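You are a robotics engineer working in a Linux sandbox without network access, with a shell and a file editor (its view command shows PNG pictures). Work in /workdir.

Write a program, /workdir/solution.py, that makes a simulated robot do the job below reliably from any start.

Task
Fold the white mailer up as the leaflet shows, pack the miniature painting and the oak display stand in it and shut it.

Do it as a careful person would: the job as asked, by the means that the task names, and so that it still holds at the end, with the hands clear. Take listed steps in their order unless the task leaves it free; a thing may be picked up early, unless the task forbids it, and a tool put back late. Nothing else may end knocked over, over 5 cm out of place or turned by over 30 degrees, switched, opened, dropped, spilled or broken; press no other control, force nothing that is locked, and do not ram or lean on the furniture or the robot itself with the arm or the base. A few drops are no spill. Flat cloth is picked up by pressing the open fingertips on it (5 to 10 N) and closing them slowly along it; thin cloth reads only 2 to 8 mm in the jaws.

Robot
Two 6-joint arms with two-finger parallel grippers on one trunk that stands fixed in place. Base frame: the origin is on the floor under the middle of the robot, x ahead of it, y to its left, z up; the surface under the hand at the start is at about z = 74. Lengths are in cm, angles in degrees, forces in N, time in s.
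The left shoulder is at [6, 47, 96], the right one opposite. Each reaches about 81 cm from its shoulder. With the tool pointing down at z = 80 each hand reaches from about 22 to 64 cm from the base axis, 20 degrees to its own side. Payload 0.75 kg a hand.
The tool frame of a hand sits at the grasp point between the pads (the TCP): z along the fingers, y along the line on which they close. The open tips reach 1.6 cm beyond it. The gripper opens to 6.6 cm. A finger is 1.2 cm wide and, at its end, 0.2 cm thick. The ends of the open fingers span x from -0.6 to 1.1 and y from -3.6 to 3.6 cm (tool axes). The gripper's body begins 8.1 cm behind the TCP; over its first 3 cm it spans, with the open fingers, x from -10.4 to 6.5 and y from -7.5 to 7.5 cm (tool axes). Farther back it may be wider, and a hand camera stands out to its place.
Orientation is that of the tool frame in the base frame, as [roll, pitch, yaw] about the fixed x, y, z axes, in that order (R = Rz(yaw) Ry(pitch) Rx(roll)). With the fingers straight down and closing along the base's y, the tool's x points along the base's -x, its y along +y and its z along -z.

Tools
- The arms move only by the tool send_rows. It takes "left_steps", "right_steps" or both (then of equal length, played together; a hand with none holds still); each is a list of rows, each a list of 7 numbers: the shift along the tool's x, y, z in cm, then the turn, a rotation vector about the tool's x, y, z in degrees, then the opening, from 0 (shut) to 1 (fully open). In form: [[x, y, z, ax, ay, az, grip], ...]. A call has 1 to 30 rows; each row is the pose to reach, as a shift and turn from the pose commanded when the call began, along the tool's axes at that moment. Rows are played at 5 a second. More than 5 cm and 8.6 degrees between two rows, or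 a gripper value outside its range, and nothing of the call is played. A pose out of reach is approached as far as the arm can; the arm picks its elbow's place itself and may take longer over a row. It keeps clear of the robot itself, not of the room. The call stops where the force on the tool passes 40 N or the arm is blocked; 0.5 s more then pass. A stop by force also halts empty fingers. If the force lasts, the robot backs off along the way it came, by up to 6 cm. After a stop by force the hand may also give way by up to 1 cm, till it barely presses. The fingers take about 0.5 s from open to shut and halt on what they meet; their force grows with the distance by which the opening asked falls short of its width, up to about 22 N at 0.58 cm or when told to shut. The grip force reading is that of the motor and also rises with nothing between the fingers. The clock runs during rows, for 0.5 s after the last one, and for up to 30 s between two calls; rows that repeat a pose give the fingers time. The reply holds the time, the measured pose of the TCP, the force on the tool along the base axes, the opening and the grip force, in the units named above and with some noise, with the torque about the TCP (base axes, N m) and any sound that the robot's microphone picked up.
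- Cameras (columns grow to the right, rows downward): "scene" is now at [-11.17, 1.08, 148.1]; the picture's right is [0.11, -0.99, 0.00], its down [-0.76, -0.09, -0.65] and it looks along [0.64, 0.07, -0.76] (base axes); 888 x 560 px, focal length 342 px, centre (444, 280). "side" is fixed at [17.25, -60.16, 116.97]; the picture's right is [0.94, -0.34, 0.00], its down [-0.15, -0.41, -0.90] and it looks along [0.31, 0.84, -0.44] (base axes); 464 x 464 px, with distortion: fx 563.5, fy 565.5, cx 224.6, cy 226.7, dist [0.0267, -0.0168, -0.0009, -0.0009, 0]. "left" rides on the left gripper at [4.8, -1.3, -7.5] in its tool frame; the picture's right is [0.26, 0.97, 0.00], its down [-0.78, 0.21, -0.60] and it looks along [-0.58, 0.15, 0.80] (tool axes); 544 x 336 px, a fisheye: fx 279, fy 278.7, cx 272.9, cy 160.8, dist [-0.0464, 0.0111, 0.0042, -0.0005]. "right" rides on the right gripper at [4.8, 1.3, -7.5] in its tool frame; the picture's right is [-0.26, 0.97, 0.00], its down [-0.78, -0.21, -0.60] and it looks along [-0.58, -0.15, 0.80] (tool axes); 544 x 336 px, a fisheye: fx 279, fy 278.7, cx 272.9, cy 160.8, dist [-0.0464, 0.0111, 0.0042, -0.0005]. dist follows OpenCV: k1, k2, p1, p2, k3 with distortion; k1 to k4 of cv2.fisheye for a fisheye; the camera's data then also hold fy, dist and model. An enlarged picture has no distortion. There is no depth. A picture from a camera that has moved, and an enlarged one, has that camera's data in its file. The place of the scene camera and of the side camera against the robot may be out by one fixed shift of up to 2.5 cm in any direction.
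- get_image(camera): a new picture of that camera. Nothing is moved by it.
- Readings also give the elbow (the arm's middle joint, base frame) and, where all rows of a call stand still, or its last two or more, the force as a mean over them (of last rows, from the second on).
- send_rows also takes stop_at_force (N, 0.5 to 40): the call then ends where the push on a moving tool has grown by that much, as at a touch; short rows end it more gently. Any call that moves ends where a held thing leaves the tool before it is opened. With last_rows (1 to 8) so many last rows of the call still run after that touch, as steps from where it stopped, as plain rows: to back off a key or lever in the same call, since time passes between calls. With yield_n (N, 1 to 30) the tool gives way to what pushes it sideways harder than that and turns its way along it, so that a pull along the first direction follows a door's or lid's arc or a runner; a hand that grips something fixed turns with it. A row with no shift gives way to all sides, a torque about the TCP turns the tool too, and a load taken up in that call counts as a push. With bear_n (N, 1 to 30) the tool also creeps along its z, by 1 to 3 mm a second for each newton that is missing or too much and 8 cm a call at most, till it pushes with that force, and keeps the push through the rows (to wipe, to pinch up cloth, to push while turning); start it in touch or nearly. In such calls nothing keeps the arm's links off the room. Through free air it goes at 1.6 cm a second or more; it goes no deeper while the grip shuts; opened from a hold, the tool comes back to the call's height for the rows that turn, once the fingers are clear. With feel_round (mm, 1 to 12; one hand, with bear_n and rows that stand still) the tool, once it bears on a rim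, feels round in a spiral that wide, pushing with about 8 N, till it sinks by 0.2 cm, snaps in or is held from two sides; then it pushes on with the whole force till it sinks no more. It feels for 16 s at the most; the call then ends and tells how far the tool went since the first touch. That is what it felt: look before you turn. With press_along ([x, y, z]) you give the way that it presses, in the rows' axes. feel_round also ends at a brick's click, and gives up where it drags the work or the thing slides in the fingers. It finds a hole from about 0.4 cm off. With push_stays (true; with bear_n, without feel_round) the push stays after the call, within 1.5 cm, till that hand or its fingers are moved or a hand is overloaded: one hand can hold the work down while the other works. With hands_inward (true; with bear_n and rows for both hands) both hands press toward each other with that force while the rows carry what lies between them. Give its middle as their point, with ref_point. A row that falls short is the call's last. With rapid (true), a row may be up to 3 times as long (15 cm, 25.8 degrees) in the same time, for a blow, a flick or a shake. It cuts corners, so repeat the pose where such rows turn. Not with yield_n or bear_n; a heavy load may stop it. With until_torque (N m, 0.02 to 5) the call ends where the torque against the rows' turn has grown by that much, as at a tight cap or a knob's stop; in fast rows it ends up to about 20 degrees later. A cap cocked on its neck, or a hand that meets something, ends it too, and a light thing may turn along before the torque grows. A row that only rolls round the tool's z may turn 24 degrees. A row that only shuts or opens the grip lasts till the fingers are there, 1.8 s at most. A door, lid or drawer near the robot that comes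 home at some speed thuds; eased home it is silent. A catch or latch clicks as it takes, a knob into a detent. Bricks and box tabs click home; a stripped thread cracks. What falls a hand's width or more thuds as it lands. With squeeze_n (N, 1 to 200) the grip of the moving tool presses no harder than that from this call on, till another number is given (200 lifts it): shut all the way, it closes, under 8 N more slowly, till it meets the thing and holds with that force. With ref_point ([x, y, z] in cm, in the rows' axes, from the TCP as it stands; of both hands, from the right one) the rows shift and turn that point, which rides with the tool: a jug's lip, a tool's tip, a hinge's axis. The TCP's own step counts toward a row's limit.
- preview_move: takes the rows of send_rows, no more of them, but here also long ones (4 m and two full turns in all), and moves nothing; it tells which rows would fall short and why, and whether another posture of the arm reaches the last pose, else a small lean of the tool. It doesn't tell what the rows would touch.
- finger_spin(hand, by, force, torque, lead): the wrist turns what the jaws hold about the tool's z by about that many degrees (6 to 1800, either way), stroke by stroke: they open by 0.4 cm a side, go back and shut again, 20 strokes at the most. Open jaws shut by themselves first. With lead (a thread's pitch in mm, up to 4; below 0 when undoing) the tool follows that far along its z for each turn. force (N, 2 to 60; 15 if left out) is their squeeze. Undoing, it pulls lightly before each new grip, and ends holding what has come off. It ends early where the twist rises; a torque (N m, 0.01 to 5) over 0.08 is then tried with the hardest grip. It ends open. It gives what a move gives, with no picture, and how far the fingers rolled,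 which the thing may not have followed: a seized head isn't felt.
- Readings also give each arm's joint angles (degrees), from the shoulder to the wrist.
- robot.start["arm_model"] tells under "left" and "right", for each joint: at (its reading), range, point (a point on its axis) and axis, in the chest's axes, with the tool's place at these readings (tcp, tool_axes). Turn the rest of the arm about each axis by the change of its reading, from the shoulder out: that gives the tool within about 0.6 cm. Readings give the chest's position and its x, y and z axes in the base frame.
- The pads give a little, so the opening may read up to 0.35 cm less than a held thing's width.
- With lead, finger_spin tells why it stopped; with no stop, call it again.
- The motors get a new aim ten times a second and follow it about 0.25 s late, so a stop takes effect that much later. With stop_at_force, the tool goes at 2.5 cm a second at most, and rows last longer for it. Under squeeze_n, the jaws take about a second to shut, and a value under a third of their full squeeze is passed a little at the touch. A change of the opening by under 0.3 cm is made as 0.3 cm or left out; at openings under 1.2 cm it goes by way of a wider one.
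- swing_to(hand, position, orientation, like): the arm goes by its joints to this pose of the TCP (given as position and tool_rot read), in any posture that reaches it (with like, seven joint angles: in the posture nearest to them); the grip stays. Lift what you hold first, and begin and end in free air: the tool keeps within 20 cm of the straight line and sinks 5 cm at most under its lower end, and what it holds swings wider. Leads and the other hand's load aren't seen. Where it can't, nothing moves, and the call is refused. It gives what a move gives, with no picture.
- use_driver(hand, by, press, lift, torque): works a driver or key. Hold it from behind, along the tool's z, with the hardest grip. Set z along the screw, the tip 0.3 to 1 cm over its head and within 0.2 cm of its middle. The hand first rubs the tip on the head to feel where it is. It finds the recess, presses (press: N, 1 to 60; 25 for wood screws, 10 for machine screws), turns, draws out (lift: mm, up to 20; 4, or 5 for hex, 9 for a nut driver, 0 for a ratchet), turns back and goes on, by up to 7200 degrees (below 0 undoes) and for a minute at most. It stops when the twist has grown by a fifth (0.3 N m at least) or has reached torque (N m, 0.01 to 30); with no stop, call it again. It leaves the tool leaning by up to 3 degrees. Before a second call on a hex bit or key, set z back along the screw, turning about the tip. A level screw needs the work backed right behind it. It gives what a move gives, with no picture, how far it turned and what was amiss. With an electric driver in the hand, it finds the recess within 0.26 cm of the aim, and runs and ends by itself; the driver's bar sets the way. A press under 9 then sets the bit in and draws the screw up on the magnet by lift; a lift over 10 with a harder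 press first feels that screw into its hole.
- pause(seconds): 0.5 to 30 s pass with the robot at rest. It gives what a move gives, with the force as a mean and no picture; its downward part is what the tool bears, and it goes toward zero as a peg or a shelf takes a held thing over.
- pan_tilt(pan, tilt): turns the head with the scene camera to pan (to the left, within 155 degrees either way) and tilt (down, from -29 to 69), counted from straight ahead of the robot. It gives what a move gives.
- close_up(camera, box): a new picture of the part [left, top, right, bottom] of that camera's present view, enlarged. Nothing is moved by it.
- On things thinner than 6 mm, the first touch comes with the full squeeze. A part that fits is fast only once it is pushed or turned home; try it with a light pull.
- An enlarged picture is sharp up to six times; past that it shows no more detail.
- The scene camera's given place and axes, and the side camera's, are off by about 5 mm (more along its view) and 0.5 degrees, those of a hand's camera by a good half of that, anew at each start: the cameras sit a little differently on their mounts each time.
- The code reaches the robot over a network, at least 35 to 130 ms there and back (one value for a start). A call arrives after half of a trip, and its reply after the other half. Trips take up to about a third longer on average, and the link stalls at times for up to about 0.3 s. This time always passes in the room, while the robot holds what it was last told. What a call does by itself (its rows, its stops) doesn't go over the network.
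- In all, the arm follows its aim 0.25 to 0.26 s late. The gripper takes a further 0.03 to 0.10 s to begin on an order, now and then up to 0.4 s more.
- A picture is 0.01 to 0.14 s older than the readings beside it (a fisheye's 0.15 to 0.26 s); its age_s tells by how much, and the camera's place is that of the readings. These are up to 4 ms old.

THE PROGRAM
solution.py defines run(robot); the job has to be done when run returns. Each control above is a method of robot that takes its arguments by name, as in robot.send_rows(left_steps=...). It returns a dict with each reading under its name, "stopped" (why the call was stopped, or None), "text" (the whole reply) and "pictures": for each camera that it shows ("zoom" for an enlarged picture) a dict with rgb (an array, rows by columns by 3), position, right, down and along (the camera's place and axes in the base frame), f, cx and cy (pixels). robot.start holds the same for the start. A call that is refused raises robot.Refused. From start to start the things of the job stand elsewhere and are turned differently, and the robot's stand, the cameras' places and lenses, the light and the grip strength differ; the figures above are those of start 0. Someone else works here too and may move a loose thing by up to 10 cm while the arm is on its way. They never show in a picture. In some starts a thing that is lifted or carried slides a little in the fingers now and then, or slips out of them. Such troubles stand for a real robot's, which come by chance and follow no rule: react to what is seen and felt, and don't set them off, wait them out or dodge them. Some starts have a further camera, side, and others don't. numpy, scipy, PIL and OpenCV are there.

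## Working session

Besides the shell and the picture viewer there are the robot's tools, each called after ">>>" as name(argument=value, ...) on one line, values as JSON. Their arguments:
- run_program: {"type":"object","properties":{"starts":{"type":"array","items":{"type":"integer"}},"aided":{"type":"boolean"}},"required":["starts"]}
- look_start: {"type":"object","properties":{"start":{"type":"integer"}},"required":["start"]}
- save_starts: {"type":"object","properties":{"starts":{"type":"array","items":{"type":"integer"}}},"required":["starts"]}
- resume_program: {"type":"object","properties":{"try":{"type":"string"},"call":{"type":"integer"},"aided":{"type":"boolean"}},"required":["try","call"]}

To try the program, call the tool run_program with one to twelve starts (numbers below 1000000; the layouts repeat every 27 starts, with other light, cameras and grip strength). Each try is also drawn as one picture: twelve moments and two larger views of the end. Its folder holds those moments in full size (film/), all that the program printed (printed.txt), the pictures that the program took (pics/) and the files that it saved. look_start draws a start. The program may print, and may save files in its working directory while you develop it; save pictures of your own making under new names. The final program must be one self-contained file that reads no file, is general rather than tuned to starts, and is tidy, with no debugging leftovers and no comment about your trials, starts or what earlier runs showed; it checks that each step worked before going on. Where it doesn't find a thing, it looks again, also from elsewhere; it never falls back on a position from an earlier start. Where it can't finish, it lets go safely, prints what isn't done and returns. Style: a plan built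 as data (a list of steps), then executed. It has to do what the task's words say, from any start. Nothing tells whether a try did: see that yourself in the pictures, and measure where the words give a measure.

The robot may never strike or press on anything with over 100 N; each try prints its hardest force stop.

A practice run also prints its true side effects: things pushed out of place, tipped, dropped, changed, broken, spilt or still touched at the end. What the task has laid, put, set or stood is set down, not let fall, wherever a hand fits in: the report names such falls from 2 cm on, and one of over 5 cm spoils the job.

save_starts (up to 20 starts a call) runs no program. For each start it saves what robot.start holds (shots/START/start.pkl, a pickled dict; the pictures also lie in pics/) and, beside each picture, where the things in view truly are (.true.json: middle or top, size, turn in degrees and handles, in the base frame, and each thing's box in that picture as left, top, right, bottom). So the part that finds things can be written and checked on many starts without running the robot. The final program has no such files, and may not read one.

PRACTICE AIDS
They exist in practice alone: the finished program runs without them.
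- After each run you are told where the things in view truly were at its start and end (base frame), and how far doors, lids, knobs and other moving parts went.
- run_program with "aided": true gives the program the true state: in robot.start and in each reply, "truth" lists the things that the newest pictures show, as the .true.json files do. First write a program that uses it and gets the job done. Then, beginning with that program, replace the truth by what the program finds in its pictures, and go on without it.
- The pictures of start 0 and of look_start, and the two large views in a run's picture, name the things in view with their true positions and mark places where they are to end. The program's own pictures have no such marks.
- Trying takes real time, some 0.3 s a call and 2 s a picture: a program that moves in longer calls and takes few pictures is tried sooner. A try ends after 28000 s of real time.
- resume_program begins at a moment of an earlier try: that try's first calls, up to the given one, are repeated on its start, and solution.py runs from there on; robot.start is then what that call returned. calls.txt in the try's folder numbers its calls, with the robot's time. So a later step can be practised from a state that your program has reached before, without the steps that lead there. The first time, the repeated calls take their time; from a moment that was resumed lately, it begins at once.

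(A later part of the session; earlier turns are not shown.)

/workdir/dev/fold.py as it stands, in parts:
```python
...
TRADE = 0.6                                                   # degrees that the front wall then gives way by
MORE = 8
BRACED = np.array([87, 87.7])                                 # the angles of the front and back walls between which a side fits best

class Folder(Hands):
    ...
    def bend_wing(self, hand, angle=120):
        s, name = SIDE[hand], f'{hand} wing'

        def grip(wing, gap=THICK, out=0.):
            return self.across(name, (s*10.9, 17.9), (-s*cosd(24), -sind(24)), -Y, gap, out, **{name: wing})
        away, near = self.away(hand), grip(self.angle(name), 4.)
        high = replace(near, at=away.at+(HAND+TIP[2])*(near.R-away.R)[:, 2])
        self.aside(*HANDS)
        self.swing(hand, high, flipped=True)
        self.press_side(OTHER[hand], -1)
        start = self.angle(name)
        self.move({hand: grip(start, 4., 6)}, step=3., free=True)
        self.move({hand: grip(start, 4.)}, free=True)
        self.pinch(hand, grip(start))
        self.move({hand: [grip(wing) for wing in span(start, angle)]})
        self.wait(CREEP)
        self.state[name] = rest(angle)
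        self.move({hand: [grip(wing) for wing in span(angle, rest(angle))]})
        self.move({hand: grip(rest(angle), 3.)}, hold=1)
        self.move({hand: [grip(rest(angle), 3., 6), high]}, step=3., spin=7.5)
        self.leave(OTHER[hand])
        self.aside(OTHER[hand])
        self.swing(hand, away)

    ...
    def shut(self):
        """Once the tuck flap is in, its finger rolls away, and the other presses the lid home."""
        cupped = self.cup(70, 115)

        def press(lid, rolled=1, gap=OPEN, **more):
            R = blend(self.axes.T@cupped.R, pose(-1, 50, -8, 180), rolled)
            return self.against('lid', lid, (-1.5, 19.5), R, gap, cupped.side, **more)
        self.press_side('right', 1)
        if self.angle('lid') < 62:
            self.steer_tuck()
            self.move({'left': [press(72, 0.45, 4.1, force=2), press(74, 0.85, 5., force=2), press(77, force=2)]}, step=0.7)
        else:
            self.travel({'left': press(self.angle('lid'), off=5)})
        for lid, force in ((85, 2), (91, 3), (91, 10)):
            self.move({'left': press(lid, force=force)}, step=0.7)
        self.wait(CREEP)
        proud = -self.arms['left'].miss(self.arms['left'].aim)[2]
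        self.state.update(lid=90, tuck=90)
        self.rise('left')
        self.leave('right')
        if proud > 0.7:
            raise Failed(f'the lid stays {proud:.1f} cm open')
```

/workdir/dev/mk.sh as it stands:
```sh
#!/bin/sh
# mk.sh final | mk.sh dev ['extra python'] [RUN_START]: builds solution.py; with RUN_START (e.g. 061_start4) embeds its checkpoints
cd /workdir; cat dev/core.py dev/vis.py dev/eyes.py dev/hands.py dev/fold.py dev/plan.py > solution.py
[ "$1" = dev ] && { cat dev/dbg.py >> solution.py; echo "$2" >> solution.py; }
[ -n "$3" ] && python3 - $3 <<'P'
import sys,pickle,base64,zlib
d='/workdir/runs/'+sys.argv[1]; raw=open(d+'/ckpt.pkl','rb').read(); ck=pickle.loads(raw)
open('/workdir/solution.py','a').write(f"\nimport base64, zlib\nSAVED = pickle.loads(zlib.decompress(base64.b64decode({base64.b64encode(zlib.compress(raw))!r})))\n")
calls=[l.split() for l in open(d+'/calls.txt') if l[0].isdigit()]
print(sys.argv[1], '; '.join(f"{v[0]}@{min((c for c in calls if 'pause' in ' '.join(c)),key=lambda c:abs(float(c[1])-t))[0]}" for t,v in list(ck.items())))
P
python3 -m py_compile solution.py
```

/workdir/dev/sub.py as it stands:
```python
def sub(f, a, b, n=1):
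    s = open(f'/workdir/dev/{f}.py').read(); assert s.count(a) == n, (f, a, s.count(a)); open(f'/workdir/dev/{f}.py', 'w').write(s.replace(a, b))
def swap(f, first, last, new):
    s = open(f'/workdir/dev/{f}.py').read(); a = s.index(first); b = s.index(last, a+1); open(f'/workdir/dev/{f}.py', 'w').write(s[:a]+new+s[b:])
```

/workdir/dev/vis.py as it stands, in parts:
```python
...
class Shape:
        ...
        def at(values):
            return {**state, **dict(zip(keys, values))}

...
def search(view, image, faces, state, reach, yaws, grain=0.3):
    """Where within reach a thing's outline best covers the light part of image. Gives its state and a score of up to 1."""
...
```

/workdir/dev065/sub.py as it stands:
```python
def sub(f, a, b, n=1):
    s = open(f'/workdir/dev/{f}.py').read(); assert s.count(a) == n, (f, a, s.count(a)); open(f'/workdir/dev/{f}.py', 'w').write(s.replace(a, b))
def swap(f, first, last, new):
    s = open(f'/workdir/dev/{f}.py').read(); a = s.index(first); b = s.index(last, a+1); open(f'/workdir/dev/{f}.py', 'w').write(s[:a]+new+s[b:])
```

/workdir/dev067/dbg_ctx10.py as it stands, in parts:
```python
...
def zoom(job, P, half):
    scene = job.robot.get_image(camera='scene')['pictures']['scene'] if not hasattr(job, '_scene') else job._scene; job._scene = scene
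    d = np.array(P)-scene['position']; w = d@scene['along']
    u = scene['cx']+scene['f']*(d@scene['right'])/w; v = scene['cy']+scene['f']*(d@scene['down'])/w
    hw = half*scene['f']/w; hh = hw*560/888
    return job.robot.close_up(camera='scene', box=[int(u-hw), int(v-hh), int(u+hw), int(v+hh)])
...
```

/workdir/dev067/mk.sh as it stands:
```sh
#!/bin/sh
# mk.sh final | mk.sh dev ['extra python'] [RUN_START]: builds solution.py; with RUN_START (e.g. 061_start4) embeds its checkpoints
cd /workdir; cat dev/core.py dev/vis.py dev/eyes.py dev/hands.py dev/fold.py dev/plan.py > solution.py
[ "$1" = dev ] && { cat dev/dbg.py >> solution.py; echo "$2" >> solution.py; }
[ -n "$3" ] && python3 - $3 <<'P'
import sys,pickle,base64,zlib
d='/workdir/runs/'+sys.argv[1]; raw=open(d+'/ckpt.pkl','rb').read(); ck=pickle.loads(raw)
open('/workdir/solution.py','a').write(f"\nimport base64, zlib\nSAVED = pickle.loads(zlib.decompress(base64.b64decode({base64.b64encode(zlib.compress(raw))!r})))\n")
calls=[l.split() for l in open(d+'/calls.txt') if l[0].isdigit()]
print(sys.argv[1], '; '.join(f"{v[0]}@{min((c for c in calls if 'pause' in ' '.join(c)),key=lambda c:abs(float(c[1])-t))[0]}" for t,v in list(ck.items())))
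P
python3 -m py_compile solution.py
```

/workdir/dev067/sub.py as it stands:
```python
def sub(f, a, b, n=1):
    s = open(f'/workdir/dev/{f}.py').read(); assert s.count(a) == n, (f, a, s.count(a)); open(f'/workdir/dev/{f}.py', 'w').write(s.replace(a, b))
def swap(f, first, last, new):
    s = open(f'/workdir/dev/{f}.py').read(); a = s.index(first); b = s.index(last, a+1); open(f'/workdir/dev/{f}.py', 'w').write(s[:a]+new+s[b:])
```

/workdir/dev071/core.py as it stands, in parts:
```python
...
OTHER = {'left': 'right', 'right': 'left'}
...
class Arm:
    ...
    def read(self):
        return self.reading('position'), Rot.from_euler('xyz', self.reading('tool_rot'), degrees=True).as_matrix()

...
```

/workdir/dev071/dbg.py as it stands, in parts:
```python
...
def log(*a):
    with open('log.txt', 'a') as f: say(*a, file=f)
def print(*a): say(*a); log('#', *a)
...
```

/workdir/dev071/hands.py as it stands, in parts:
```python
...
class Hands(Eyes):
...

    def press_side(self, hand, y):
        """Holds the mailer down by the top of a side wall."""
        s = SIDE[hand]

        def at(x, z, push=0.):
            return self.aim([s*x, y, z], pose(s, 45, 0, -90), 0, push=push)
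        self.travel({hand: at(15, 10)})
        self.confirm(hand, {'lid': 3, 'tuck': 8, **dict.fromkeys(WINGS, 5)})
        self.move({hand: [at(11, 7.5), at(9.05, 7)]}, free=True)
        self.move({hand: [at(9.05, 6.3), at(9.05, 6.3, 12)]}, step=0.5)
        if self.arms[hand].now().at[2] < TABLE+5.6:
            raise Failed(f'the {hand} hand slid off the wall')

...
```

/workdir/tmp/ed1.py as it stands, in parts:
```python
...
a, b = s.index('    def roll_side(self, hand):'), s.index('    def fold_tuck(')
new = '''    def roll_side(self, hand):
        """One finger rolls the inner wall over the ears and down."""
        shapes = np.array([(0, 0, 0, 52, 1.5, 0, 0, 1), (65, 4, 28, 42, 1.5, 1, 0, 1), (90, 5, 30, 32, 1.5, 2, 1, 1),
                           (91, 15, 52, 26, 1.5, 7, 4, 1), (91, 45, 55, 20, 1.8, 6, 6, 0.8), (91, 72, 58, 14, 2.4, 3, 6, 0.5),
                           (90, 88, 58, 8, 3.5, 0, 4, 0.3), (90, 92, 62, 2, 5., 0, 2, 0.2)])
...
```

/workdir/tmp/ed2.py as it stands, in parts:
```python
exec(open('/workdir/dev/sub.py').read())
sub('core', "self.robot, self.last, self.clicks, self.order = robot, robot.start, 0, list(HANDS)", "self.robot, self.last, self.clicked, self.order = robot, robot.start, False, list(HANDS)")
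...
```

```bash
cd /workdir; cat runs/073_start27/log.txt | cut -c1-200
```

```text
resumed 1317.5 1317.5
== 24 shut the lid t=1318
1322 press_side:6 r 15.09,0.97,9.94 m-0.1,0.0,0.1 gap0.0 g0 F8,-10,5 box 38.0,4.6,-90 b=90 f=90 LbE=90 LfE=90 Lin=99 Lout=90 Ltop=80 LW=93 RbE=90 RfE=90 Rin=99 Rout=90 Rtop=80 RW=97 tuck=50 painting 3
  look#1 right ok 35 0.36 err 0.13,0.01,-0.04,0.09,-0.12,-0.31 at 37.94,4.33,-90.15 off -0.1,-0.3,-0.1 lid=0/-1 tuck=47/50 LW=92/93 RW=99/97
1325 press_side:8 r 9.07,0.97,6.98 m-0.0,0.0,0.0 gap0.0 g0 F9,-9,5 
1327 press_side:9 r 8.95,0.98,6.33 m0.1,0.0,-0.0 gap0.0 g0 F3,-4,14 
1332 steer_tuck:6 l -4.46,8.97,19.46 o22.66 m-0.0,-0.0,-0.1 gap5.06 g0 F-8,-19,2 
1334 steer_tuck:8 l -1.50,4.68,14.35 o17.58 m-0.0,-0.2,-0.4 gap5.08 g0 F1,6,7 lid=11 tuck=71
1336 steer_tuck:8 l -1.34,2.06,13.51 o14.43 m-0.2,0.0,-0.3 gap4.41 g1 F7,13,-3 lid=29 tuck=96
1338 steer_tuck:8 l -1.28,0.07,12.18 o11.77 m-0.2,0.3,-0.2 gap4.16 g1 F8,8,-4 lid=45 tuck=102
1339 steer_tuck:8 l -1.18,-1.20,10.74 o9.46 m-0.3,0.4,-0.1 gap4.14 g1 F1,2,8 lid=58
1340 steer_tuck:8 l -1.19,-1.51,10.39 o8.79 m-0.3,0.3,-0.3 gap4.18 g1 F2,1,9 lid=61
  ! send_rows ['stopped in row 4 (left hand): the held thing left the tool; the commanded pose is now the measured one']
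1344 steer_tuck:8 l -1.42,-1.84,9.27 o7.09 m-0.1,0.2,-0.1 gap3.78 g4 F2,2,5 box 38.5,4.7,-92 lid=71 tuck=104 painting 39.0,7.6,75.2,-2 stand 39.4,1.6,75.1,179
1346 shut:10 l -1.54,-2.02,8.02 o7.44 m0.0,0.0,0.3 gap6.59 g0 F-3,-2,-7 lid=79 tuck=98
1347 shut:14 l -1.54,-2.22,7.27 o6.69 m0.0,0.0,0.0 gap6.59 g0 F3,3,7 lid=85 tuck=94
1348 shut:14 l -1.52,-2.45,6.30 o5.75 m0.0,0.2,0.2 gap6.59 g0 F-5,-5,9 lid=91 tuck=88
1349 shut:14 l -1.57,-2.35,6.34 o5.84 m0.1,0.1,0.1 gap6.59 g0 F5,7,2 
  wait 
1366 rise:2 l -1.59,-2.25,13.66 o13.08 m0.1,-0.0,0.3 gap6.59 g0 F-1,-1,-8 
1368 leave:2 r 16.15,1.10,9.93 m-0.1,-0.1,0.4 gap0.0 g0 F-9,11,-8 
  wait 
1403 aside:3 l -26.81,-2.10,19.05 m0.1,0.1,-0.0 gap6.59 g0 F1,-0,-10 | r 31.25,-1.76,18.85 m0.1,-0.1,0.1 gap6.59 g0 F-6,13,-3 
  look#2 scene ok 149 0.63 err -0.01,-0.03,0.01,0.00,-0.00,-0.00 at 38.48,4.44,-91.80 off -0.0,-0.3,0.2 f=88/89 b=93/91 lid=88/91
# All done.
end x=38 y=5 yaw=-92 tilt=0 LW=93 Ltop=80 Lout=90 LfE=90 Lin=99 RW=97 LbE=90 Rtop=81 tuck=88 Rout=90 RfE=90 Rin=98 RbE=90 lid=91 b=91 f=89
```

```bash
cd /workdir && for d in 068_start27 068_start213 068_start88 065_start2; do echo $d; sed -n '/shut the lid t=/,$p' runs/$d/log.txt | grep "shut:6\|look" | head -8 | cut -c1-170; done
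```

```text
068_start27
  look#98 right NO 34 0.39 err 0.12,-0.02,-0.05,0.10,-0.09,-0.24 at 38.02,4.34,-90.34 off 0.0,-0.3,-0.3 lid=2/-1 tuck=49/50 LW=92/93 RW=99/97
  look#99 scene ok 209 0.87 err -0.00,-0.00,0.00,0.01,0.00,0.01 at 38.02,4.34,-90.34 off 0.0,-0.3,-0.3 lid=2/-1 tuck=49/50 LW=92/93 RW=99/97
1334 shut:6 l -1.59,4.65,13.93 o17.20 m0.1,-0.1,-0.0 gap5.08 g1 F1,9,4 lid=14 tuck=71
1336 shut:6 l -1.34,2.12,13.59 o14.55 m-0.2,-0.0,-0.4 gap4.58 g1 F7,12,-2 lid=32 tuck=91
1338 shut:6 l -1.15,-0.04,12.18 o11.50 m-0.3,0.4,-0.2 gap3.78 g2 F7,8,-3 box 38.1,4.6,-91 lid=49 tuck=109 stand 39.1,1.5,75.1,180
1339 shut:6 l -1.19,-1.30,10.81 o9.28 m-0.3,0.4,-0.2 gap3.53 g1 F4,1,8 box 38.4,4.7,-92 lid=60 Rin=98 painting 38.9,7.6,75.2,-2 stand 39.3,1.6,75.1,178
1340 shut:6 l -1.22,-1.64,10.27 o8.49 m-0.3,0.4,-0.3 gap3.55 g2 F3,1,8 lid=64 tuck=106
1341 shut:6 l -1.27,-1.99,9.58 o7.42 m-0.2,0.3,-0.4 gap3.72 g3 F5,2,6 lid=69 tuck=104
068_start213
  look#91 right ok 56 0.42 err -0.23,-0.14,0.02,-0.18,-0.11,-0.80 at 38.32,4.56,-88.82 off 0.3,0.1,1.2 lid=-0/0 tuck=47/49 LW=93/95 RW=98/96
1290 shut:6 l -1.58,4.63,14.12 o17.30 m0.1,-0.3,-0.2 gap5.08 g0 F-1,6,5 b=91 lid=13 tuck=73
1292 shut:6 l -1.32,2.00,13.52 o14.43 m-0.2,-0.1,-0.4 gap4.53 g1 F3,11,-2 lid=30 tuck=93
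1294 shut:6 l -1.22,-0.33,12.23 o11.51 m-0.3,0.5,-0.3 gap3.63 g1 F3,2,-3 lid=46 tuck=107
1295 shut:6 l -1.24,-1.49,10.62 o9.02 m-0.3,0.5,-0.1 gap3.63 g1 F1,0,9 lid=59 tuck=110
1296 shut:6 l -1.27,-1.91,10.09 o8.21 m-0.2,0.5,-0.2 gap3.63 g1 F3,0,8 lid=64 tuck=109
1297 shut:6 l -1.26,-2.28,9.13 o6.98 m-0.2,0.5,-0.1 gap3.63 g1 F1,1,8 lid=71 painting 38.6,7.3,75.2,180
  look#92 scene ok 181 0.87 err 0.01,-0.02,0.00,0.00,-0.00,-0.10 at 38.36,4.51,-89.79 off 0.3,0.0,0.2 f=89/89 b=93/91 lid=95/91
068_start88
  look#97 right ok 50 0.36 err -0.01,-0.13,0.00,0.06,-0.11,-0.23 at 37.66,3.49,-89.85 off -0.2,-0.2,-0.9 lid=-3/-1 tuck=50/50 LW=93/94 RW=102/96
1332 shut:6 l -1.58,4.48,14.09 o17.34 m0.1,-0.2,-0.2 gap5.13 g0 F0,6,5 lid=12 tuck=74
1335 shut:6 l -1.37,1.78,13.53 o14.39 m-0.1,0.1,-0.4 gap4.3 g0 F5,10,-2 lid=28 tuck=94
1339 shut:6 l -1.29,-0.03,12.34 o11.61 m-0.2,0.2,-0.5 gap3.7 g3 F7,9,-5 box 38.1,3.7,-89 lid=43 tuck=108 stand 39.2,0.5,75.1,-179
1340 shut:6 l -1.27,-1.32,10.72 o9.18 m-0.2,0.3,-0.2 gap3.49 g3 F3,2,8 lid=58 tuck=112
1342 shut:6 l -1.33,-1.78,9.86 o8.36 m-0.2,0.4,0.1 gap2.92 g7 F2,1,5 lid=64 tuck=123
1343 shut:6 l -1.33,-1.99,9.36 o7.18 m-0.2,0.2,-0.3 gap3.74 g2 F5,3,8 lid=68 tuck=109
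  look#98 scene ok 183 0.88 err 0.00,-0.01,0.00,0.00,-0.00,-0.12 at 37.84,3.40,-90.22 off -0.3,-0.3,-1.2 f=89/89 b=93/91 lid=94/91
065_start2
  look#91 right ok 56 0.43 err -0.26,-0.22,0.02,-0.03,-0.18,-1.12 at 37.80,2.98,-88.16 off -0.3,0.5,0.8 lid=-0/-0 tuck=47/50 LW=104/96 RW=100/96
1319 shut:6 l -1.58,4.39,14.00 o17.18 m0.1,-0.1,-0.1 gap5.1 g0 F-1,5,7 b=91 lid=12 tuck=75
1321 shut:6 l -1.49,2.15,13.56 o14.44 m-0.0,-0.3,-0.5 gap4.54 g1 F4,11,-2 lid=28 tuck=96
1322 shut:6 l -1.37,-0.12,12.22 o11.49 m-0.1,0.2,-0.4 gap3.76 g1 F3,7,-1 lid=45 tuck=111
1324 shut:6 l -1.16,-1.44,10.80 o9.28 m-0.3,0.4,-0.3 gap3.4 g3 F2,2,8 lid=56 tuck=117
1326 shut:6 l -1.32,-1.70,10.19 o8.52 m-0.2,0.3,-0.3 gap3.23 g6 F4,2,7 lid=60 tuck=124 painting 38.4,5.4,75.2,-179
1328 shut:6 l -1.33,-2.06,9.32 o7.15 m-0.2,0.2,-0.3 gap3.66 g4 F6,5,7 lid=67 tuck=117
  look#92 scene ok 178 0.87 err -0.01,-0.05,-0.00,-0.00,0.00,0.00 at 37.72,2.97,-89.00 off -0.4,0.3,-0.0 f=88/89 b=94/91 lid=96/91
```

```bash
cd /workdir && python3 - <<'E'
exec(open('dev/sub.py').read())
sub('hands','def press_side(self, hand, y):','def press_side(self, hand, y, push):')
sub('hands','at(9.05, 6.3, 12)','at(9.05, 6.3, push)')
sub('fold','self.press_side(OTHER[hand], -1)','self.press_side(OTHER[hand], -1, 12)')
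sub('fold',"self.press_side('right', 1)","self.press_side('right', 1, HOLD)")
sub('fold',"MORE = 8\n","MORE, HOLD = 6, 20\n")
E
sh dev/mk.sh dev 'PLAN[24].do=lambda j:(Job.shut(j), j.wait(30))' 068_start27 >/dev/null
```

```text
(no output)
```

>>> resume_program(try="068_start27", call=679, aided=true)

```text
start 27: the program ran to its end; ended at 1410 s after 33 calls; force stops 0; side effects: none; picture: runs/074_start27/film.png
truly, at the start (base frame, cm): white mailer middle [28.0, 10.6, 74.1], turned -113.0 degrees; miniature painting middle [29.4, 47.2, 74.9], turned 117.0 degrees; white mailer inside top [28.4, 10.4, 74.3], turned -113.0 degrees; oak display stand middle [42.0, -13.7, 74.8], turned 179.0 degrees; white mailer right back ear middle [31.4, -3.3, 74.1], turned to 0.0 degrees (shut 90.0, open 0.0); white mailer right outer wall middle [23.3, -0.7, 74.1], turned to -0.0 degrees (shut 90.0, open 0.0); white mailer right wall top middle [22.0, -3.8, 74.1], turned to 0.0 degrees (shut 90.0, open 0.0); white mailer right inner wall middle [20.7, -6.7, 74.1], turned to 0.0 degrees (shut 90.0, open 0.0); white mailer back wall middle [36.0, 7.3, 74.1], turned to -0.0 degrees (shut 90.0, open 0.0); white mailer right lid wing middle [39.8, -5.6, 74.1], turned to 0.0 degrees (shut 90.0, open 0.0); white mailer right front ear middle [15.8, 3.3, 74.1], turned to -0.0 degrees (shut 90.0, open 0.0); white mailer lid middle [43.8, 4.0, 74.1], turned to -0.0 degrees (shut 90.0, open 0.0); white mailer front wall middle [20.1, 13.9, 74.1], turned to 0.0 degrees (shut 90.0, open 0.0); white mailer left inner wall middle [35.3, 27.9, 74.1], turned to 0.0 degrees (shut 90.0, open 0.0); white mailer left wall top middle [34.1, 25.0, 74.1],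 turned to 0.0 degrees (shut 90.0, open 0.0); white mailer left back ear middle [40.3, 17.9, 74.1], turned to 0.0 degrees (shut 90.0, open 0.0)
truly, at the end (base frame, cm): white mailer middle [38.3, 4.8, 74.1], turned -91.0 degrees; miniature painting middle [38.8, 7.7, 75.2], turned -1.0 degrees; white mailer left wall top middle [38.6, 13.8, 80.1], turned to 79.8 degrees (shut 90.0, open 0.0); white mailer left outer wall middle [38.6, 14.1, 77.1], turned to 89.6 degrees (shut 90.0, open 0.0); white mailer left front ear middle [35.4, 13.8, 77.0], turned to 89.5 degrees (shut 90.0, open 0.0); white mailer left inner wall middle [38.6, 13.4, 77.3], turned to 99.4 degrees (shut 90.0, open 0.0); white mailer left lid wing middle [38.6, 12.8, 77.7], turned to 93.0 degrees (shut 90.0, open 0.0); white mailer right wall top middle [38.1, -4.3, 80.1], turned to 86.9 degrees (shut 90.0, open 0.0); white mailer right outer wall middle [38.1, -4.6, 77.1], turned to 89.5 degrees (shut 90.0, open 0.0); white mailer right front ear middle [34.9, -4.2, 77.0], turned to 89.5 degrees (shut 90.0, open 0.0); white mailer right inner wall middle [38.1, -3.9, 77.2], turned to 92.4 degrees (shut 90.0, open 0.0); white mailer right lid wing middle [38.2, -3.2, 77.7], turned to 96.6 degrees (shut 90.0, open 0.0); white mailer lid middle [38.4, 4.8, 79.8], turned to 91.2 degrees (shut 90.0, open 0.0); paint rag middle [48.6, -54.8, 92.3], its own corners [[48.4, -56.4, 91.4], [41.8, -64.9, 91.1], [35.6, -49.0, 91.6], [59.3, -46.1, 91.3]], 49% lying open; white mailer front wall middle [32.6, 4.9, 77.1], turned to 89.2 degrees (shut 90.0, open 0.0); white mailer tuck flap middle [32.9, 4.9, 77.0], turned to 88.4 degrees (shut 90.0, open 0.0)
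truly, parts that move: white mailer right back ear turns from 90 (shut) to 0 (open) degrees: 0 at the start, 0 to 0 on the way, 0 at the end; white mailer right outer wall turns from 90 (shut) to 0 (open) degrees: -0 at the start, -0 to 90.3 on the way, 89.5 at the end; white mailer right wall top turns from 90 (shut) to 0 (open) degrees: 0 at the start, 0 to 86.9 on the way, 86.9 at the end; white mailer right inner wall turns from 90 (shut) to 0 (open) degrees: 0 at the start, 0 to 99 on the way, 92.4 at the end; white mailer back wall turns from 90 (shut) to 0 (open) degrees: -0 at the start, -0 to 91.3 on the way, 91.2 at the end; white mailer right lid wing turns from 90 (shut) to 0 (open) degrees: 0 at the start, 0 to 97.4 on the way, 96.6 at the end; white mailer right front ear turns from 90 (shut) to 0 (open) degrees: -0 at the start, -0 to 89.5 on the way, 89.5 at the end; white mailer lid turns from 90 (shut) to 0 (open) degrees: -0 at the start, -0.8 to 91.2 on the way, 91.2 at the end
All done.
```

```bash
cd /workdir; cat $(ls -d runs/*_start27 | tail -1)/log.txt | cut -c1-170 | tail -n +5
```

```text
1325 press_side:8 r 9.01,0.97,7.03 m0.0,0.0,-0.0 gap0.0 g0 F9,-9,4 LbE=90 LfE=90
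1327 press_side:9 r 9.02,1.01,6.30 m0.0,-0.0,0.0 gap0.0 g0 F3,-3,23 
1332 steer_tuck:6 l -4.44,8.94,19.50 o22.70 m-0.1,0.0,-0.2 gap5.06 g0 F-8,-18,2 Rin=96 Rtop=85
1334 steer_tuck:8 l -1.50,4.63,14.35 o17.58 m-0.0,-0.1,-0.4 gap5.08 g1 F1,5,7 lid=11 tuck=72
1336 steer_tuck:8 l -1.36,2.15,13.51 o14.46 m-0.1,-0.1,-0.4 gap4.56 g2 F6,14,-3 lid=29 tuck=95
1339 steer_tuck:8 l -1.19,0.14,12.30 o11.54 m-0.3,0.2,-0.3 gap3.46 g5 F10,11,-5 lid=42 Rin=94 Rtop=87 tuck=118
  ! send_rows ['stopped in row 4 (left hand): the held thing left the tool; the commanded pose is now the measured one']
  ! swing_to ['stopped (left hand): the held thing left the tool; the commanded pose is now the measured one']
  ! swing_to ['stopped (left hand): the held thing left the tool; the commanded pose is now the measured one']
  ! swing_to ['stopped (left hand): the held thing left the tool; the commanded pose is now the measured one']
1346 steer_tuck:8 l -1.31,-1.18,10.82 o9.34 m-0.2,0.3,-0.2 gap3.11 g4 F3,1,5 box 38.3,4.9,-91 lid=58 tuck=121 painting 38.7,7.8,75.2,-1 stand 39.3,1.7,75.1,179
1347 steer_tuck:8 l -1.30,-1.37,10.29 o8.45 m-0.2,0.1,-0.3 gap3.36 g2 F4,1,6 lid=62 tuck=118
1349 steer_tuck:8 l -1.43,-1.79,9.54 o7.36 m-0.1,0.1,-0.4 gap3.76 g2 F6,3,7 lid=68 tuck=109
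1351 shut:10 l -1.54,-1.96,8.10 o7.55 m0.0,-0.0,0.3 gap6.59 g0 F-3,-1,-6 lid=78 tuck=99
1352 shut:14 l -1.34,-2.27,7.35 o6.75 m-0.2,0.1,-0.1 gap6.57 g0 F3,4,6 lid=84 tuck=95
1353 shut:14 l -1.41,-2.40,6.32 o5.79 m-0.1,0.1,0.2 gap6.57 g0 F-5,-4,10 lid=91 tuck=88
1354 shut:14 l -1.46,-2.30,6.30 o5.75 m-0.0,0.0,0.2 gap6.57 g0 F7,5,3 
  wait 
1371 rise:2 l -1.41,-2.17,13.67 o13.10 m-0.1,-0.1,0.3 gap6.57 g0 F-1,-2,-8 
1373 leave:2 r 16.24,0.90,10.09 m-0.2,0.1,0.2 gap0.0 g0 F-9,12,-8 
  wait 
1408 aside:3 l -26.70,-1.81,18.94 m0.0,-0.2,0.1 gap6.57 g0 F1,1,-10 | r 31.24,-1.92,18.96 m0.1,0.1,0.0 gap6.59 g0 F-5,14,-2 
  look#2 scene ok 162 0.86 err 0.01,0.00,0.01,0.00,-0.00,-0.14 at 38.32,4.47,-91.59 off 0.0,-0.3,-0.6 f=88/89 b=93/91 lid=93/91
# All done.
end x=38 y=5 yaw=-91 tilt=0 LW=93 Ltop=80 Lout=90 Lin=99 RW=97 Rtop=87 tuck=88 Rout=90 Rin=92 lid=91 f=89 b=91 LfE=90 LbE=90 RfE=90
```

```bash
cd /workdir; sh dev/mk.sh dev 'PLAN[24].do=lambda j:(globals().update(MORE=10 if j.misses else -38), Job.shut(j), j.wait(30))' 068_start27 >/dev/null
```

```text
(no output)
```

>>> resume_program(try="068_start27", call=679, aided=true)

```text
start 27: the program ran to its end; ended at 1469 s after 100 calls; force stops 0; side effects: none; picture: runs/075_start27/film.png
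truly, at the start (base frame, cm): white mailer middle [28.0, 10.6, 74.1], turned -113.0 degrees; miniature painting middle [29.4, 47.2, 74.9], turned 117.0 degrees; white mailer inside top [28.4, 10.4, 74.3], turned -113.0 degrees; oak display stand middle [42.0, -13.7, 74.8], turned 179.0 degrees; white mailer right back ear middle [31.4, -3.3, 74.1], turned to 0.0 degrees (shut 90.0, open 0.0); white mailer right outer wall middle [23.3, -0.7, 74.1], turned to -0.0 degrees (shut 90.0, open 0.0); white mailer right wall top middle [22.0, -3.8, 74.1], turned to 0.0 degrees (shut 90.0, open 0.0); white mailer right inner wall middle [20.7, -6.7, 74.1], turned to 0.0 degrees (shut 90.0, open 0.0); white mailer back wall middle [36.0, 7.3, 74.1], turned to -0.0 degrees (shut 90.0, open 0.0); white mailer right lid wing middle [39.8, -5.6, 74.1], turned to 0.0 degrees (shut 90.0, open 0.0); white mailer right front ear middle [15.8, 3.3, 74.1], turned to -0.0 degrees (shut 90.0, open 0.0); white mailer lid middle [43.8, 4.0, 74.1], turned to -0.0 degrees (shut 90.0, open 0.0); white mailer front wall middle [20.1, 13.9, 74.1], turned to 0.0 degrees (shut 90.0, open 0.0); white mailer left inner wall middle [35.3, 27.9, 74.1], turned to 0.0 degrees (shut 90.0, open 0.0); white mailer left wall top middle [34.1, 25.0, 74.1], turned to 0.0 degrees (shut 90.0, open 0.0); white mailer left back ear middle [40.3, 17.9, 74.1], turned to 0.0 degrees (shut 90.0, open 0.0)
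truly, at the end (base frame, cm): white mailer middle [26.5, -24.7, 74.1], turned -72.0 degrees; miniature painting middle [25.0, -19.2, 75.2], turned 16.0 degrees; white mailer inside top [26.9, -24.6, 74.3], turned -72.0 degrees; oak display stand middle [24.9, -24.3, 75.1], turned -169.0 degrees; white mailer tuck flap middle [25.3, -25.1, 91.0], turned to 43.0 degrees (shut 90.0, open 0.0); white mailer lid middle [29.7, -23.7, 85.0], turned to 25.5 degrees (shut 90.0, open 0.0); white mailer right lid wing middle [30.2, -31.8, 84.2], turned to 97.6 degrees (shut 90.0, open 0.0); white mailer right wall top middle [29.2, -33.3, 80.1], turned to 82.9 degrees (shut 90.0, open 0.0); white mailer left lid wing middle [25.4, -16.5, 84.2], turned to 92.0 degrees (shut 90.0, open 0.0); white mailer back wall middle [31.9, -23.0, 77.1], turned to 89.4 degrees (shut 90.0, open 0.0); white mailer right inner wall middle [29.1, -32.9, 77.2], turned to 96.3 degrees (shut 90.0, open 0.0); white mailer right outer wall middle [29.3, -33.6, 77.1], turned to 89.6 degrees (shut 90.0, open 0.0); white mailer left wall top middle [23.8, -16.1, 80.1], turned to 80.4 degrees (shut 90.0, open 0.0); white mailer front wall middle [21.1, -26.4, 77.1], turned to 90.5 degrees (shut 90.0, open 0.0); white mailer left inner wall middle [23.9, -16.5, 77.3], turned to 98.8 degrees (shut 90.0, open 0.0); white mailer left outer wall middle [23.7, -15.8, 77.1], turned to 89.6 degrees (shut 90.0, open 0.0)
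truly, parts that move: white mailer right back ear turns from 90 (shut) to 0 (open) degrees: 0 at the start, 0 to 0 on the way, 0 at the end; white mailer right outer wall turns from 90 (shut) to 0 (open) degrees: -0 at the start, -0 to 90.5 on the way, 89.6 at the end; white mailer right wall top turns from 90 (shut) to 0 (open) degrees: 0 at the start, 0 to 95 on the way, 82.9 at the end; white mailer right inner wall turns from 90 (shut) to 0 (open) degrees: 0 at the start, 0 to 99 on the way, 96.3 at the end; white mailer back wall turns from 90 (shut) to 0 (open) degrees: -0 at the start, -0 to 91.3 on the way, 89.4 at the end; white mailer right lid wing turns from 90 (shut) to 0 (open) degrees: 0 at the start, 0 to 143.9 on the way, 97.6 at the end; white mailer right front ear turns from 90 (shut) to 0 (open) degrees: -0 at the start, -0 to -0 on the way, -0 at the end; white mailer lid turns from 90 (shut) to 0 (open) degrees: -0 at the start, -0.8 to 87.2 on the way, 25.5 at the end
Try 1 to shut the lid: the mailer cannot be found
Try 2 to shut the lid: the mailer cannot be found
Try 3 to shut the lid: the mailer cannot be found
Try 4 to shut the lid: the mailer cannot be found
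Try 5 to shut the lid: the mailer cannot be found
Not done: 24 shut the lid
```

```bash
cd /workdir; cat $(ls -d runs/*_start27 | tail -1)/log.txt | cut -c1-170 | tail -n +9
```

```text
1336 steer_tuck:8 l -1.36,2.14,13.45 o14.42 m-0.1,-0.1,-0.3 gap4.56 g1 F7,13,-3 lid=28 Rin=85 Rtop=95 tuck=96 stand 39.1,1.5,75.1,180
1338 steer_tuck:8 l -1.34,0.22,12.14 o12.17 m-0.2,0.2,-0.1 gap4.56 g1 F9,11,-5 lid=43 tuck=93
1339 steer_tuck:8 l -1.35,-0.96,10.83 o10.18 m-0.2,0.1,-0.1 gap4.85 g2 F2,3,6 lid=56 tuck=84
1341 steer_tuck:8 l -1.37,-1.20,10.18 o9.11 m-0.1,0.0,-0.1 gap5.17 g0 F2,3,6 lid=62 tuck=81
1342 steer_tuck:8 l -1.04,-2.63,9.57 o7.36 m-0.5,1.0,-0.4 gap3.86 g2 F-2,-5,12 box 38.1,4.6,-91 f=91 lid=72 tuck=90
1345 shut:10 l -1.55,-2.01,8.03 o7.46 m0.1,0.0,0.3 gap6.59 g0 F-3,-2,-6 lid=78 tuck=53
1346 shut:14 l -1.40,-2.21,7.31 o6.74 m-0.1,-0.0,-0.0 gap6.59 g0 F3,4,7 lid=84
1347 shut:14 l -1.27,-2.19,6.96 o6.32 m-0.2,-0.1,-0.5 gap6.59 g0 F-6,-5,13 lid=86 tuck=44
1348 shut:14 l -1.24,-2.16,6.91 o6.29 m-0.3,-0.1,-0.4 gap6.59 g0 F4,3,17 tuck=38
  wait tuck=32
1365 rise:2 l -1.40,-2.16,13.68 o13.13 m-0.1,-0.1,0.3 gap6.59 g0 F-1,-1,-8 lid=54 tuck=43
1367 leave:2 r 16.28,0.87,9.93 m-0.2,0.1,0.4 gap0.0 g0 F-9,11,-8 box 38.0,-4.2,-91 tilt12 painting 38.5,-1.1,76.5,-1 tilt12 stand 39.0,-7.0,77.8,180 tilt12
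  wait box 37.9,-4.6,-91 tilt14 painting 38.4,-1.5,76.7,-1 tilt14 stand 38.9,-7.3,78.1,180 tilt14
1402 aside:3 l -26.65,-1.89,18.87 m-0.0,-0.1,0.1 gap6.59 g0 F0,-0,-9 | r 31.25,-2.00,18.88 m0.1,0.2,0.1 gap6.57 g0 F-5,11,-4 box 37.8,-26.7,-59 tilt47 lid=14 RW=140 paint
  look#2 scene NO 2 0.01 err 1.41,1.41,-0.01,-0.02,-0.06,-0.98 at 38.05,4.32,-90.07 off 0.3,31.0,-32.1 f=88/91 b=90/89 lid=39/14
  look#4 scene NO 0 0.00 err -2.85,7.22,0.01,-0.05,-0.02,6.18 at 13.60,-12.90,-88.21 off -15.6,29.2,0.8 f=88/91 b=90/89 lid=26/6
  look#6 scene NO 5 0.03 err 0.02,0.00,0.00,-0.00,0.00,-0.03 at 40.87,-3.75,-67.40 off 11.7,38.4,21.6 f=88/91 b=90/89 lid=41/6
  look#8 scene NO 1 0.01 err -3.65,-1.98,-0.03,0.02,0.01,-13.80 at 20.75,15.99,-67.90 off -19.4,45.1,-1.9 f=88/90 b=90/89 lid=30/14
# Try 1 to shut the lid: the mailer cannot be found
  look#9 scene NO 1 0.01 err -0.00,-0.00,-0.00,0.00,-0.00,-0.00 at 19.70,16.14,-62.04 off -20.5,45.0,3.0 f=88/90 b=90/89 lid=32/14
  look#11 scene NO 25 0.12 err -0.12,-0.09,-0.00,-0.00,-0.00,1.02 at 13.60,-4.20,-89.21 off -12.9,20.5,-17.2 f=88/90 b=90/89 lid=0/26
  look#13 scene NO 6 0.03 err -11.99,-1.84,0.03,-0.01,-0.02,5.42 at 42.22,-3.40,-64.87 off 15.7,21.3,7.1 f=88/90 b=90/89 lid=40/26
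  look#15 scene NO 4 0.02 err -20.34,-3.49,0.02,-0.00,-0.03,14.91 at 37.89,5.61,-115.73 off 11.4,30.3,-43.7 f=88/90 b=90/89 lid=37/26
# Try 2 to shut the lid: the mailer cannot be found
  look#16 scene NO 2 0.01 err 0.01,-0.00,0.00,-0.00,0.00,0.01 at 39.81,-0.18,-104.26 off 13.3,24.5,-32.3 f=88/90 b=90/89 lid=43/26
  look#18 scene NO 25 0.12 err 0.02,0.15,-0.00,-0.00,-0.00,0.05 at 13.60,-4.30,-90.21 off -12.9,20.4,-18.2 f=88/90 b=90/89 lid=0/26
  look#20 scene NO 22 0.12 err 10.06,6.60,-0.00,0.02,-0.01,-53.99 at 42.35,-5.27,-60.37 off 15.8,19.4,11.6 f=88/90 b=90/89 lid=38/26
  look#22 scene NO 2 0.02 err 0.01,-0.00,0.00,0.00,-0.00,-0.11 at 39.75,-0.11,-104.13 off 13.2,24.6,-32.1 f=88/90 b=90/89 lid=41/26
# Try 3 to shut the lid: the mailer cannot be found
  look#23 scene NO 2 0.02 err 0.01,-0.00,0.00,0.00,-0.00,-0.12 at 39.75,-0.11,-104.13 off 13.3,24.6,-32.1 f=88/90 b=90/89 lid=41/26
  look#25 scene NO 24 0.11 err 0.03,-0.07,-0.00,0.00,-0.00,0.02 at 13.60,-4.20,-90.21 off -12.9,20.5,-18.2 f=88/90 b=90/89 lid=0/26
  look#27 scene NO 5 0.03 err 0.00,-0.01,0.00,0.00,-0.00,-0.09 at 42.36,-5.23,-60.16 off 15.9,19.5,11.8 f=88/90 b=90/89 lid=38/26
  look#29 scene NO 7 0.04 err 1.65,12.34,0.02,-0.09,-0.04,5.33 at 39.72,-0.12,-101.26 off 13.2,24.6,-29.3 f=88/90 b=90/89 lid=45/26
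# Try 4 to shut the lid: the mailer cannot be found
  look#30 scene NO 2 0.01 err 15.45,13.74,0.03,-0.03,-0.01,-30.60 at 39.74,-0.53,-101.12 off 13.2,24.2,-29.1 f=88/90 b=90/89 lid=45/26
  look#32 scene NO 25 0.12 err 0.02,0.15,-0.00,-0.00,-0.00,0.03 at 13.60,-4.30,-90.21 off -12.9,20.4,-18.2 f=88/90 b=90/89 lid=0/26
  look#34 scene NO 7 0.06 err 5.48,26.01,-0.03,-0.01,-0.03,-8.78 at 40.89,-3.51,-60.21 off 14.4,21.2,11.8 f=88/90 b=90/89 lid=37/26
  look#36 scene NO 6 0.04 err 22.79,14.18,0.01,-0.02,0.01,-26.41 at 39.58,-1.24,-103.20 off 13.1,23.5,-31.2 f=88/90 b=90/89 lid=43/26
# Try 5 to shut the lid: the mailer cannot be found
# Not done: 24 shut the lid
end x=26 y=-25 yaw=-72 tilt=0 LW=92 Ltop=80 Lout=90 Lin=99 RW=98 Rtop=83 tuck=43 Rout=90 Rin=96 lid=26 f=90 b=89 LfE=90 LbE=90
```

```bash
cd /workdir && head -9 runs/075_start27/log.txt | cut -c1-200; ls runs/075_start27/film runs/075_start27/pics | head -30; python3 - <<'E'
from PIL import Image
import glob
fs=sorted(glob.glob('/workdir/runs/075_start27/pics/*zoom.png'))
im=Image.open(fs[0]); im.save('/workdir/tmp/a.png'); print(fs[:3])
E
```

```text
resumed 1317.5 1317.5
== 24 shut the lid t=1318
1322 press_side:6 r 15.09,0.97,9.94 m-0.1,0.0,0.1 gap0.0 g0 F8,-10,5 box 38.0,4.6,-90 b=90 f=90 Lin=99 Lout=90 Ltop=80 LW=93 Rin=99 Rout=90 Rtop=80 RW=97 tuck=50 painting 38.5,7.5,75.2,0 stand 39.1,1.
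  look#1 right ok 35 0.32 err 0.13,0.01,-0.04,0.09,-0.11,-0.31 at 37.94,4.32,-90.21 off -0.1,-0.3,-0.2 lid=0/-1 tuck=46/50 LW=93/93 RW=99/97
1325 press_side:8 r 8.98,1.00,7.03 m0.1,-0.0,-0.0 gap0.0 g0 F9,-10,5 LbE=90 LfE=90
1327 press_side:9 r 8.94,0.99,6.30 m0.1,0.0,0.0 gap0.0 g0 F2,-2,23 
1332 steer_tuck:6 l -4.46,9.01,19.45 o22.64 m-0.0,-0.1,-0.1 gap5.06 g0 F-9,-18,0 Rin=92 Rtop=88
1334 steer_tuck:8 l -1.52,4.66,14.39 o17.62 m0.0,-0.2,-0.5 gap5.08 g1 F1,5,8 lid=10 Rtop=90 tuck=71
1336 steer_tuck:8 l -1.36,2.14,13.45 o14.42 m-0.1,-0.1,-0.3 gap4.56 g1 F7,13,-3 lid=28 Rin=85 Rtop=95 tuck=96 stand 39.1,1.5,75.1,180
runs/075_start27/film:
00_1315s.png
01_1315s.png
02_1315s.png
03_1397s.png
04_1397s.png
05_1397s.png
06_1397s.png
07_1397s.png
08_1397s.png
09_1469s.png
10_1469s.png
11_1469s.png

runs/075_start27/pics:
746_right.json
746_right.png
766_zoom.json
766_zoom.png
769_zoom.json
769_zoom.png
770_zoom.json
770_zoom.png
773_left.json
773_left.png
774_zoom.json
774_zoom.png
777_right.json
777_right.png
778_zoom.json
['/workdir/runs/075_start27/pics/766_zoom.png', '/workdir/runs/075_start27/pics/769_zoom.png', '/workdir/runs/075_start27/pics/770_zoom.png']
```

View /workdir/runs/075_start27/film.png

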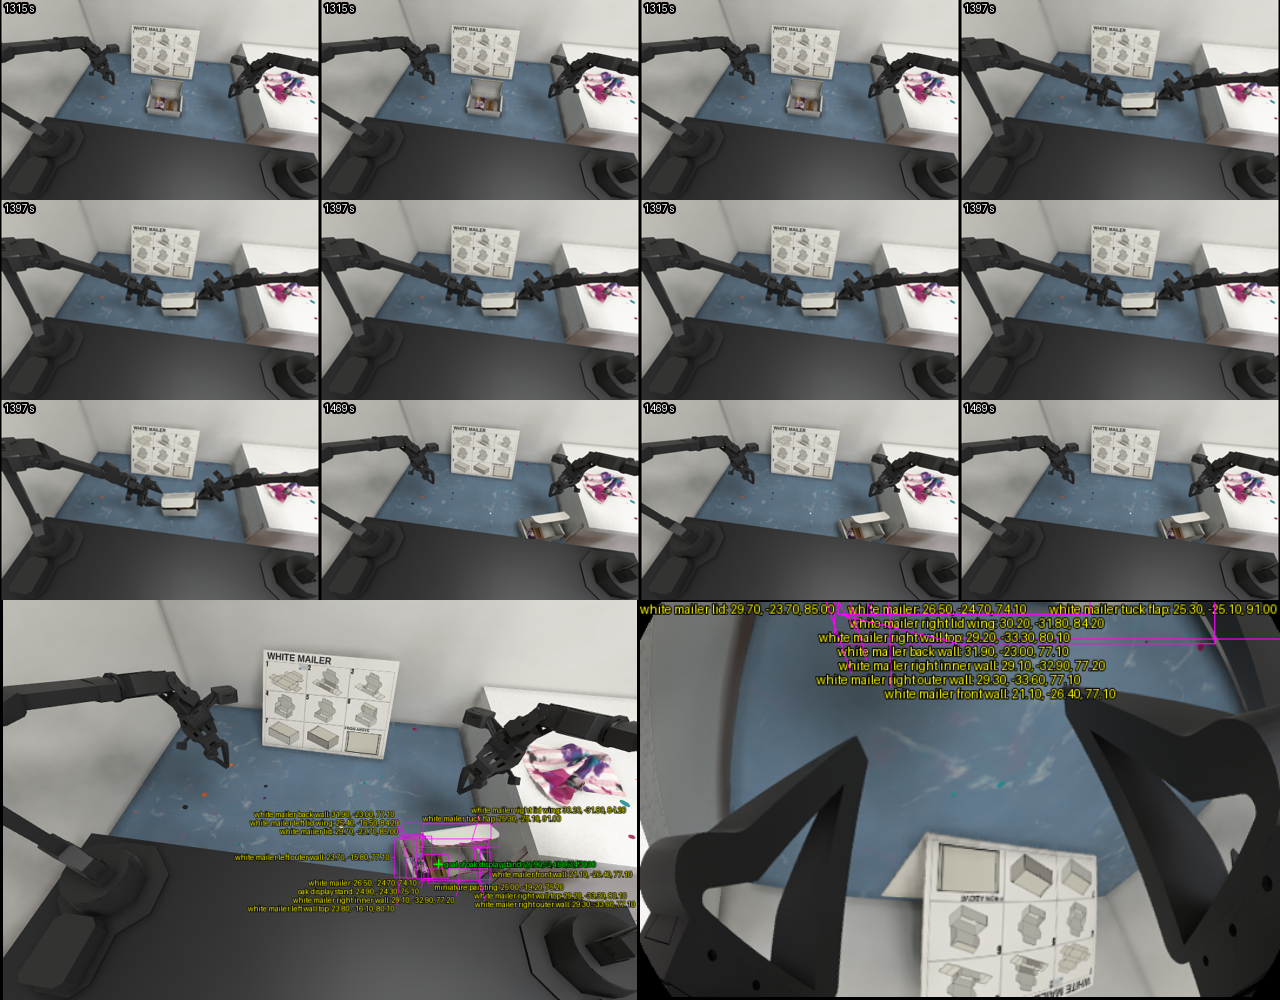

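```bash
cd /workdir; python3 - <<'E'
import glob,re
for d in sorted(glob.glob('/workdir/runs/06[5-8]_start*')):
    try: L=open(d+'/log.txt').read().split('\n')
    except: continue
    out=[];on=None
    for l in L:
        if 'press_side:9' in l:
            h=l.split()[2]; on=h.upper(); out.append(f"| {h} x={abs(float(l.split()[3].split(',')[0])):.2f} z={l.split()[3].split(',')[2]}")
        if on:
            m=re.search(on+r'top=(\d+)',l)
            if m: out.append('top'+m[1])
            if 'leave:2' in l:
                m=re.search(r'box \S+( tilt\d+)?',l)
                if m and m[1]: out.append(m[0])
                on=None
    if out: print(d[-12:],' '.join(out))
E
```

```text
s/065_start1 | l x=9.06 z=6.21 | r x=8.99 z=6.33 | r x=9.01 z=6.33
/065_start10 | l x=9.08 z=6.29 | r x=9.11 z=6.11 | r x=9.04 z=6.17
/065_start13 | l x=9.04 z=6.26 | r x=8.94 z=6.16 | r x=9.02 z=6.12
/065_start15 | l x=9.07 z=6.22 | r x=8.99 z=6.33 | r x=8.96 z=6.34
/065_start16 | l x=9.11 z=6.15 | r x=8.99 z=6.33 | r x=9.00 z=6.35
s/065_start2 | l x=9.06 z=6.21 | r x=9.06 z=6.22 | r x=9.14 z=6.18
s/065_start9 | l x=9.02 z=6.32 | r x=9.09 z=6.31 | r x=9.01 z=6.31
067_start119 | l x=9.11 z=6.19 | r x=9.14 z=6.20 | r x=9.13 z=6.19
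067_start120 | l x=9.02 z=6.23 | r x=9.05 z=6.38 | r x=9.01 z=6.42
067_start153 | l x=9.07 z=6.27 | r x=8.94 z=6.35 | r x=9.05 z=6.28
067_start182 | l x=9.03 z=6.27 | r x=8.97 z=6.37 | r x=8.95 z=6.34
/067_start30 | l x=9.04 z=6.32 | r x=9.16 z=6.18 | r x=9.09 z=6.09
/067_start58 | l x=8.98 z=6.33 | r x=9.10 z=6.35 | r x=9.01 z=6.35
/067_start59 | l x=9.00 z=6.31 | r x=8.99 z=6.33 | r x=8.99 z=6.31
/067_start87 | l x=9.12 z=6.19 | r x=8.96 z=6.33 | r x=9.02 z=6.33
/067_start88 | l x=9.05 z=6.33 | r x=9.00 z=6.26 | r x=8.97 z=6.30
068_start152 | l x=9.14 z=6.26 | r x=9.07 z=6.28 | r x=8.97 z=6.35
068_start181 | l x=9.15 z=6.33 | r x=8.93 z=6.37 | r x=9.03 z=6.36
068_start200 | l x=9.05 z=6.23 | r x=8.95 z=6.34 | r x=8.94 z=6.22
068_start213 | l x=8.97 z=6.31 | r x=9.09 z=6.27 | r x=9.01 z=6.27
/068_start27 | l x=9.07 z=6.34 | r x=9.06 z=6.31 | r x=8.97 z=6.32
068_start274 | l x=8.93 z=6.29 | r x=9.06 z=6.23 | r x=9.01 z=6.17
068_start305 | l x=9.12 z=6.30 | r x=9.00 z=6.34 | r x=9.05 z=6.32
/068_start58 | l x=9.02 z=6.33 | r x=9.10 z=6.30 | r x=9.03 z=6.32
/068_start59 | l x=9.09 z=6.23 | r x=9.15 z=6.29 | r x=8.94 z=6.31
s/068_start8 | l x=9.03 z=6.29 | r x=9.03 z=6.19 | r x=9.01 z=6.19
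/068_start88 | l x=9.02 z=6.31 | r x=9.01 z=6.29 | r x=8.90 z=6.30
```

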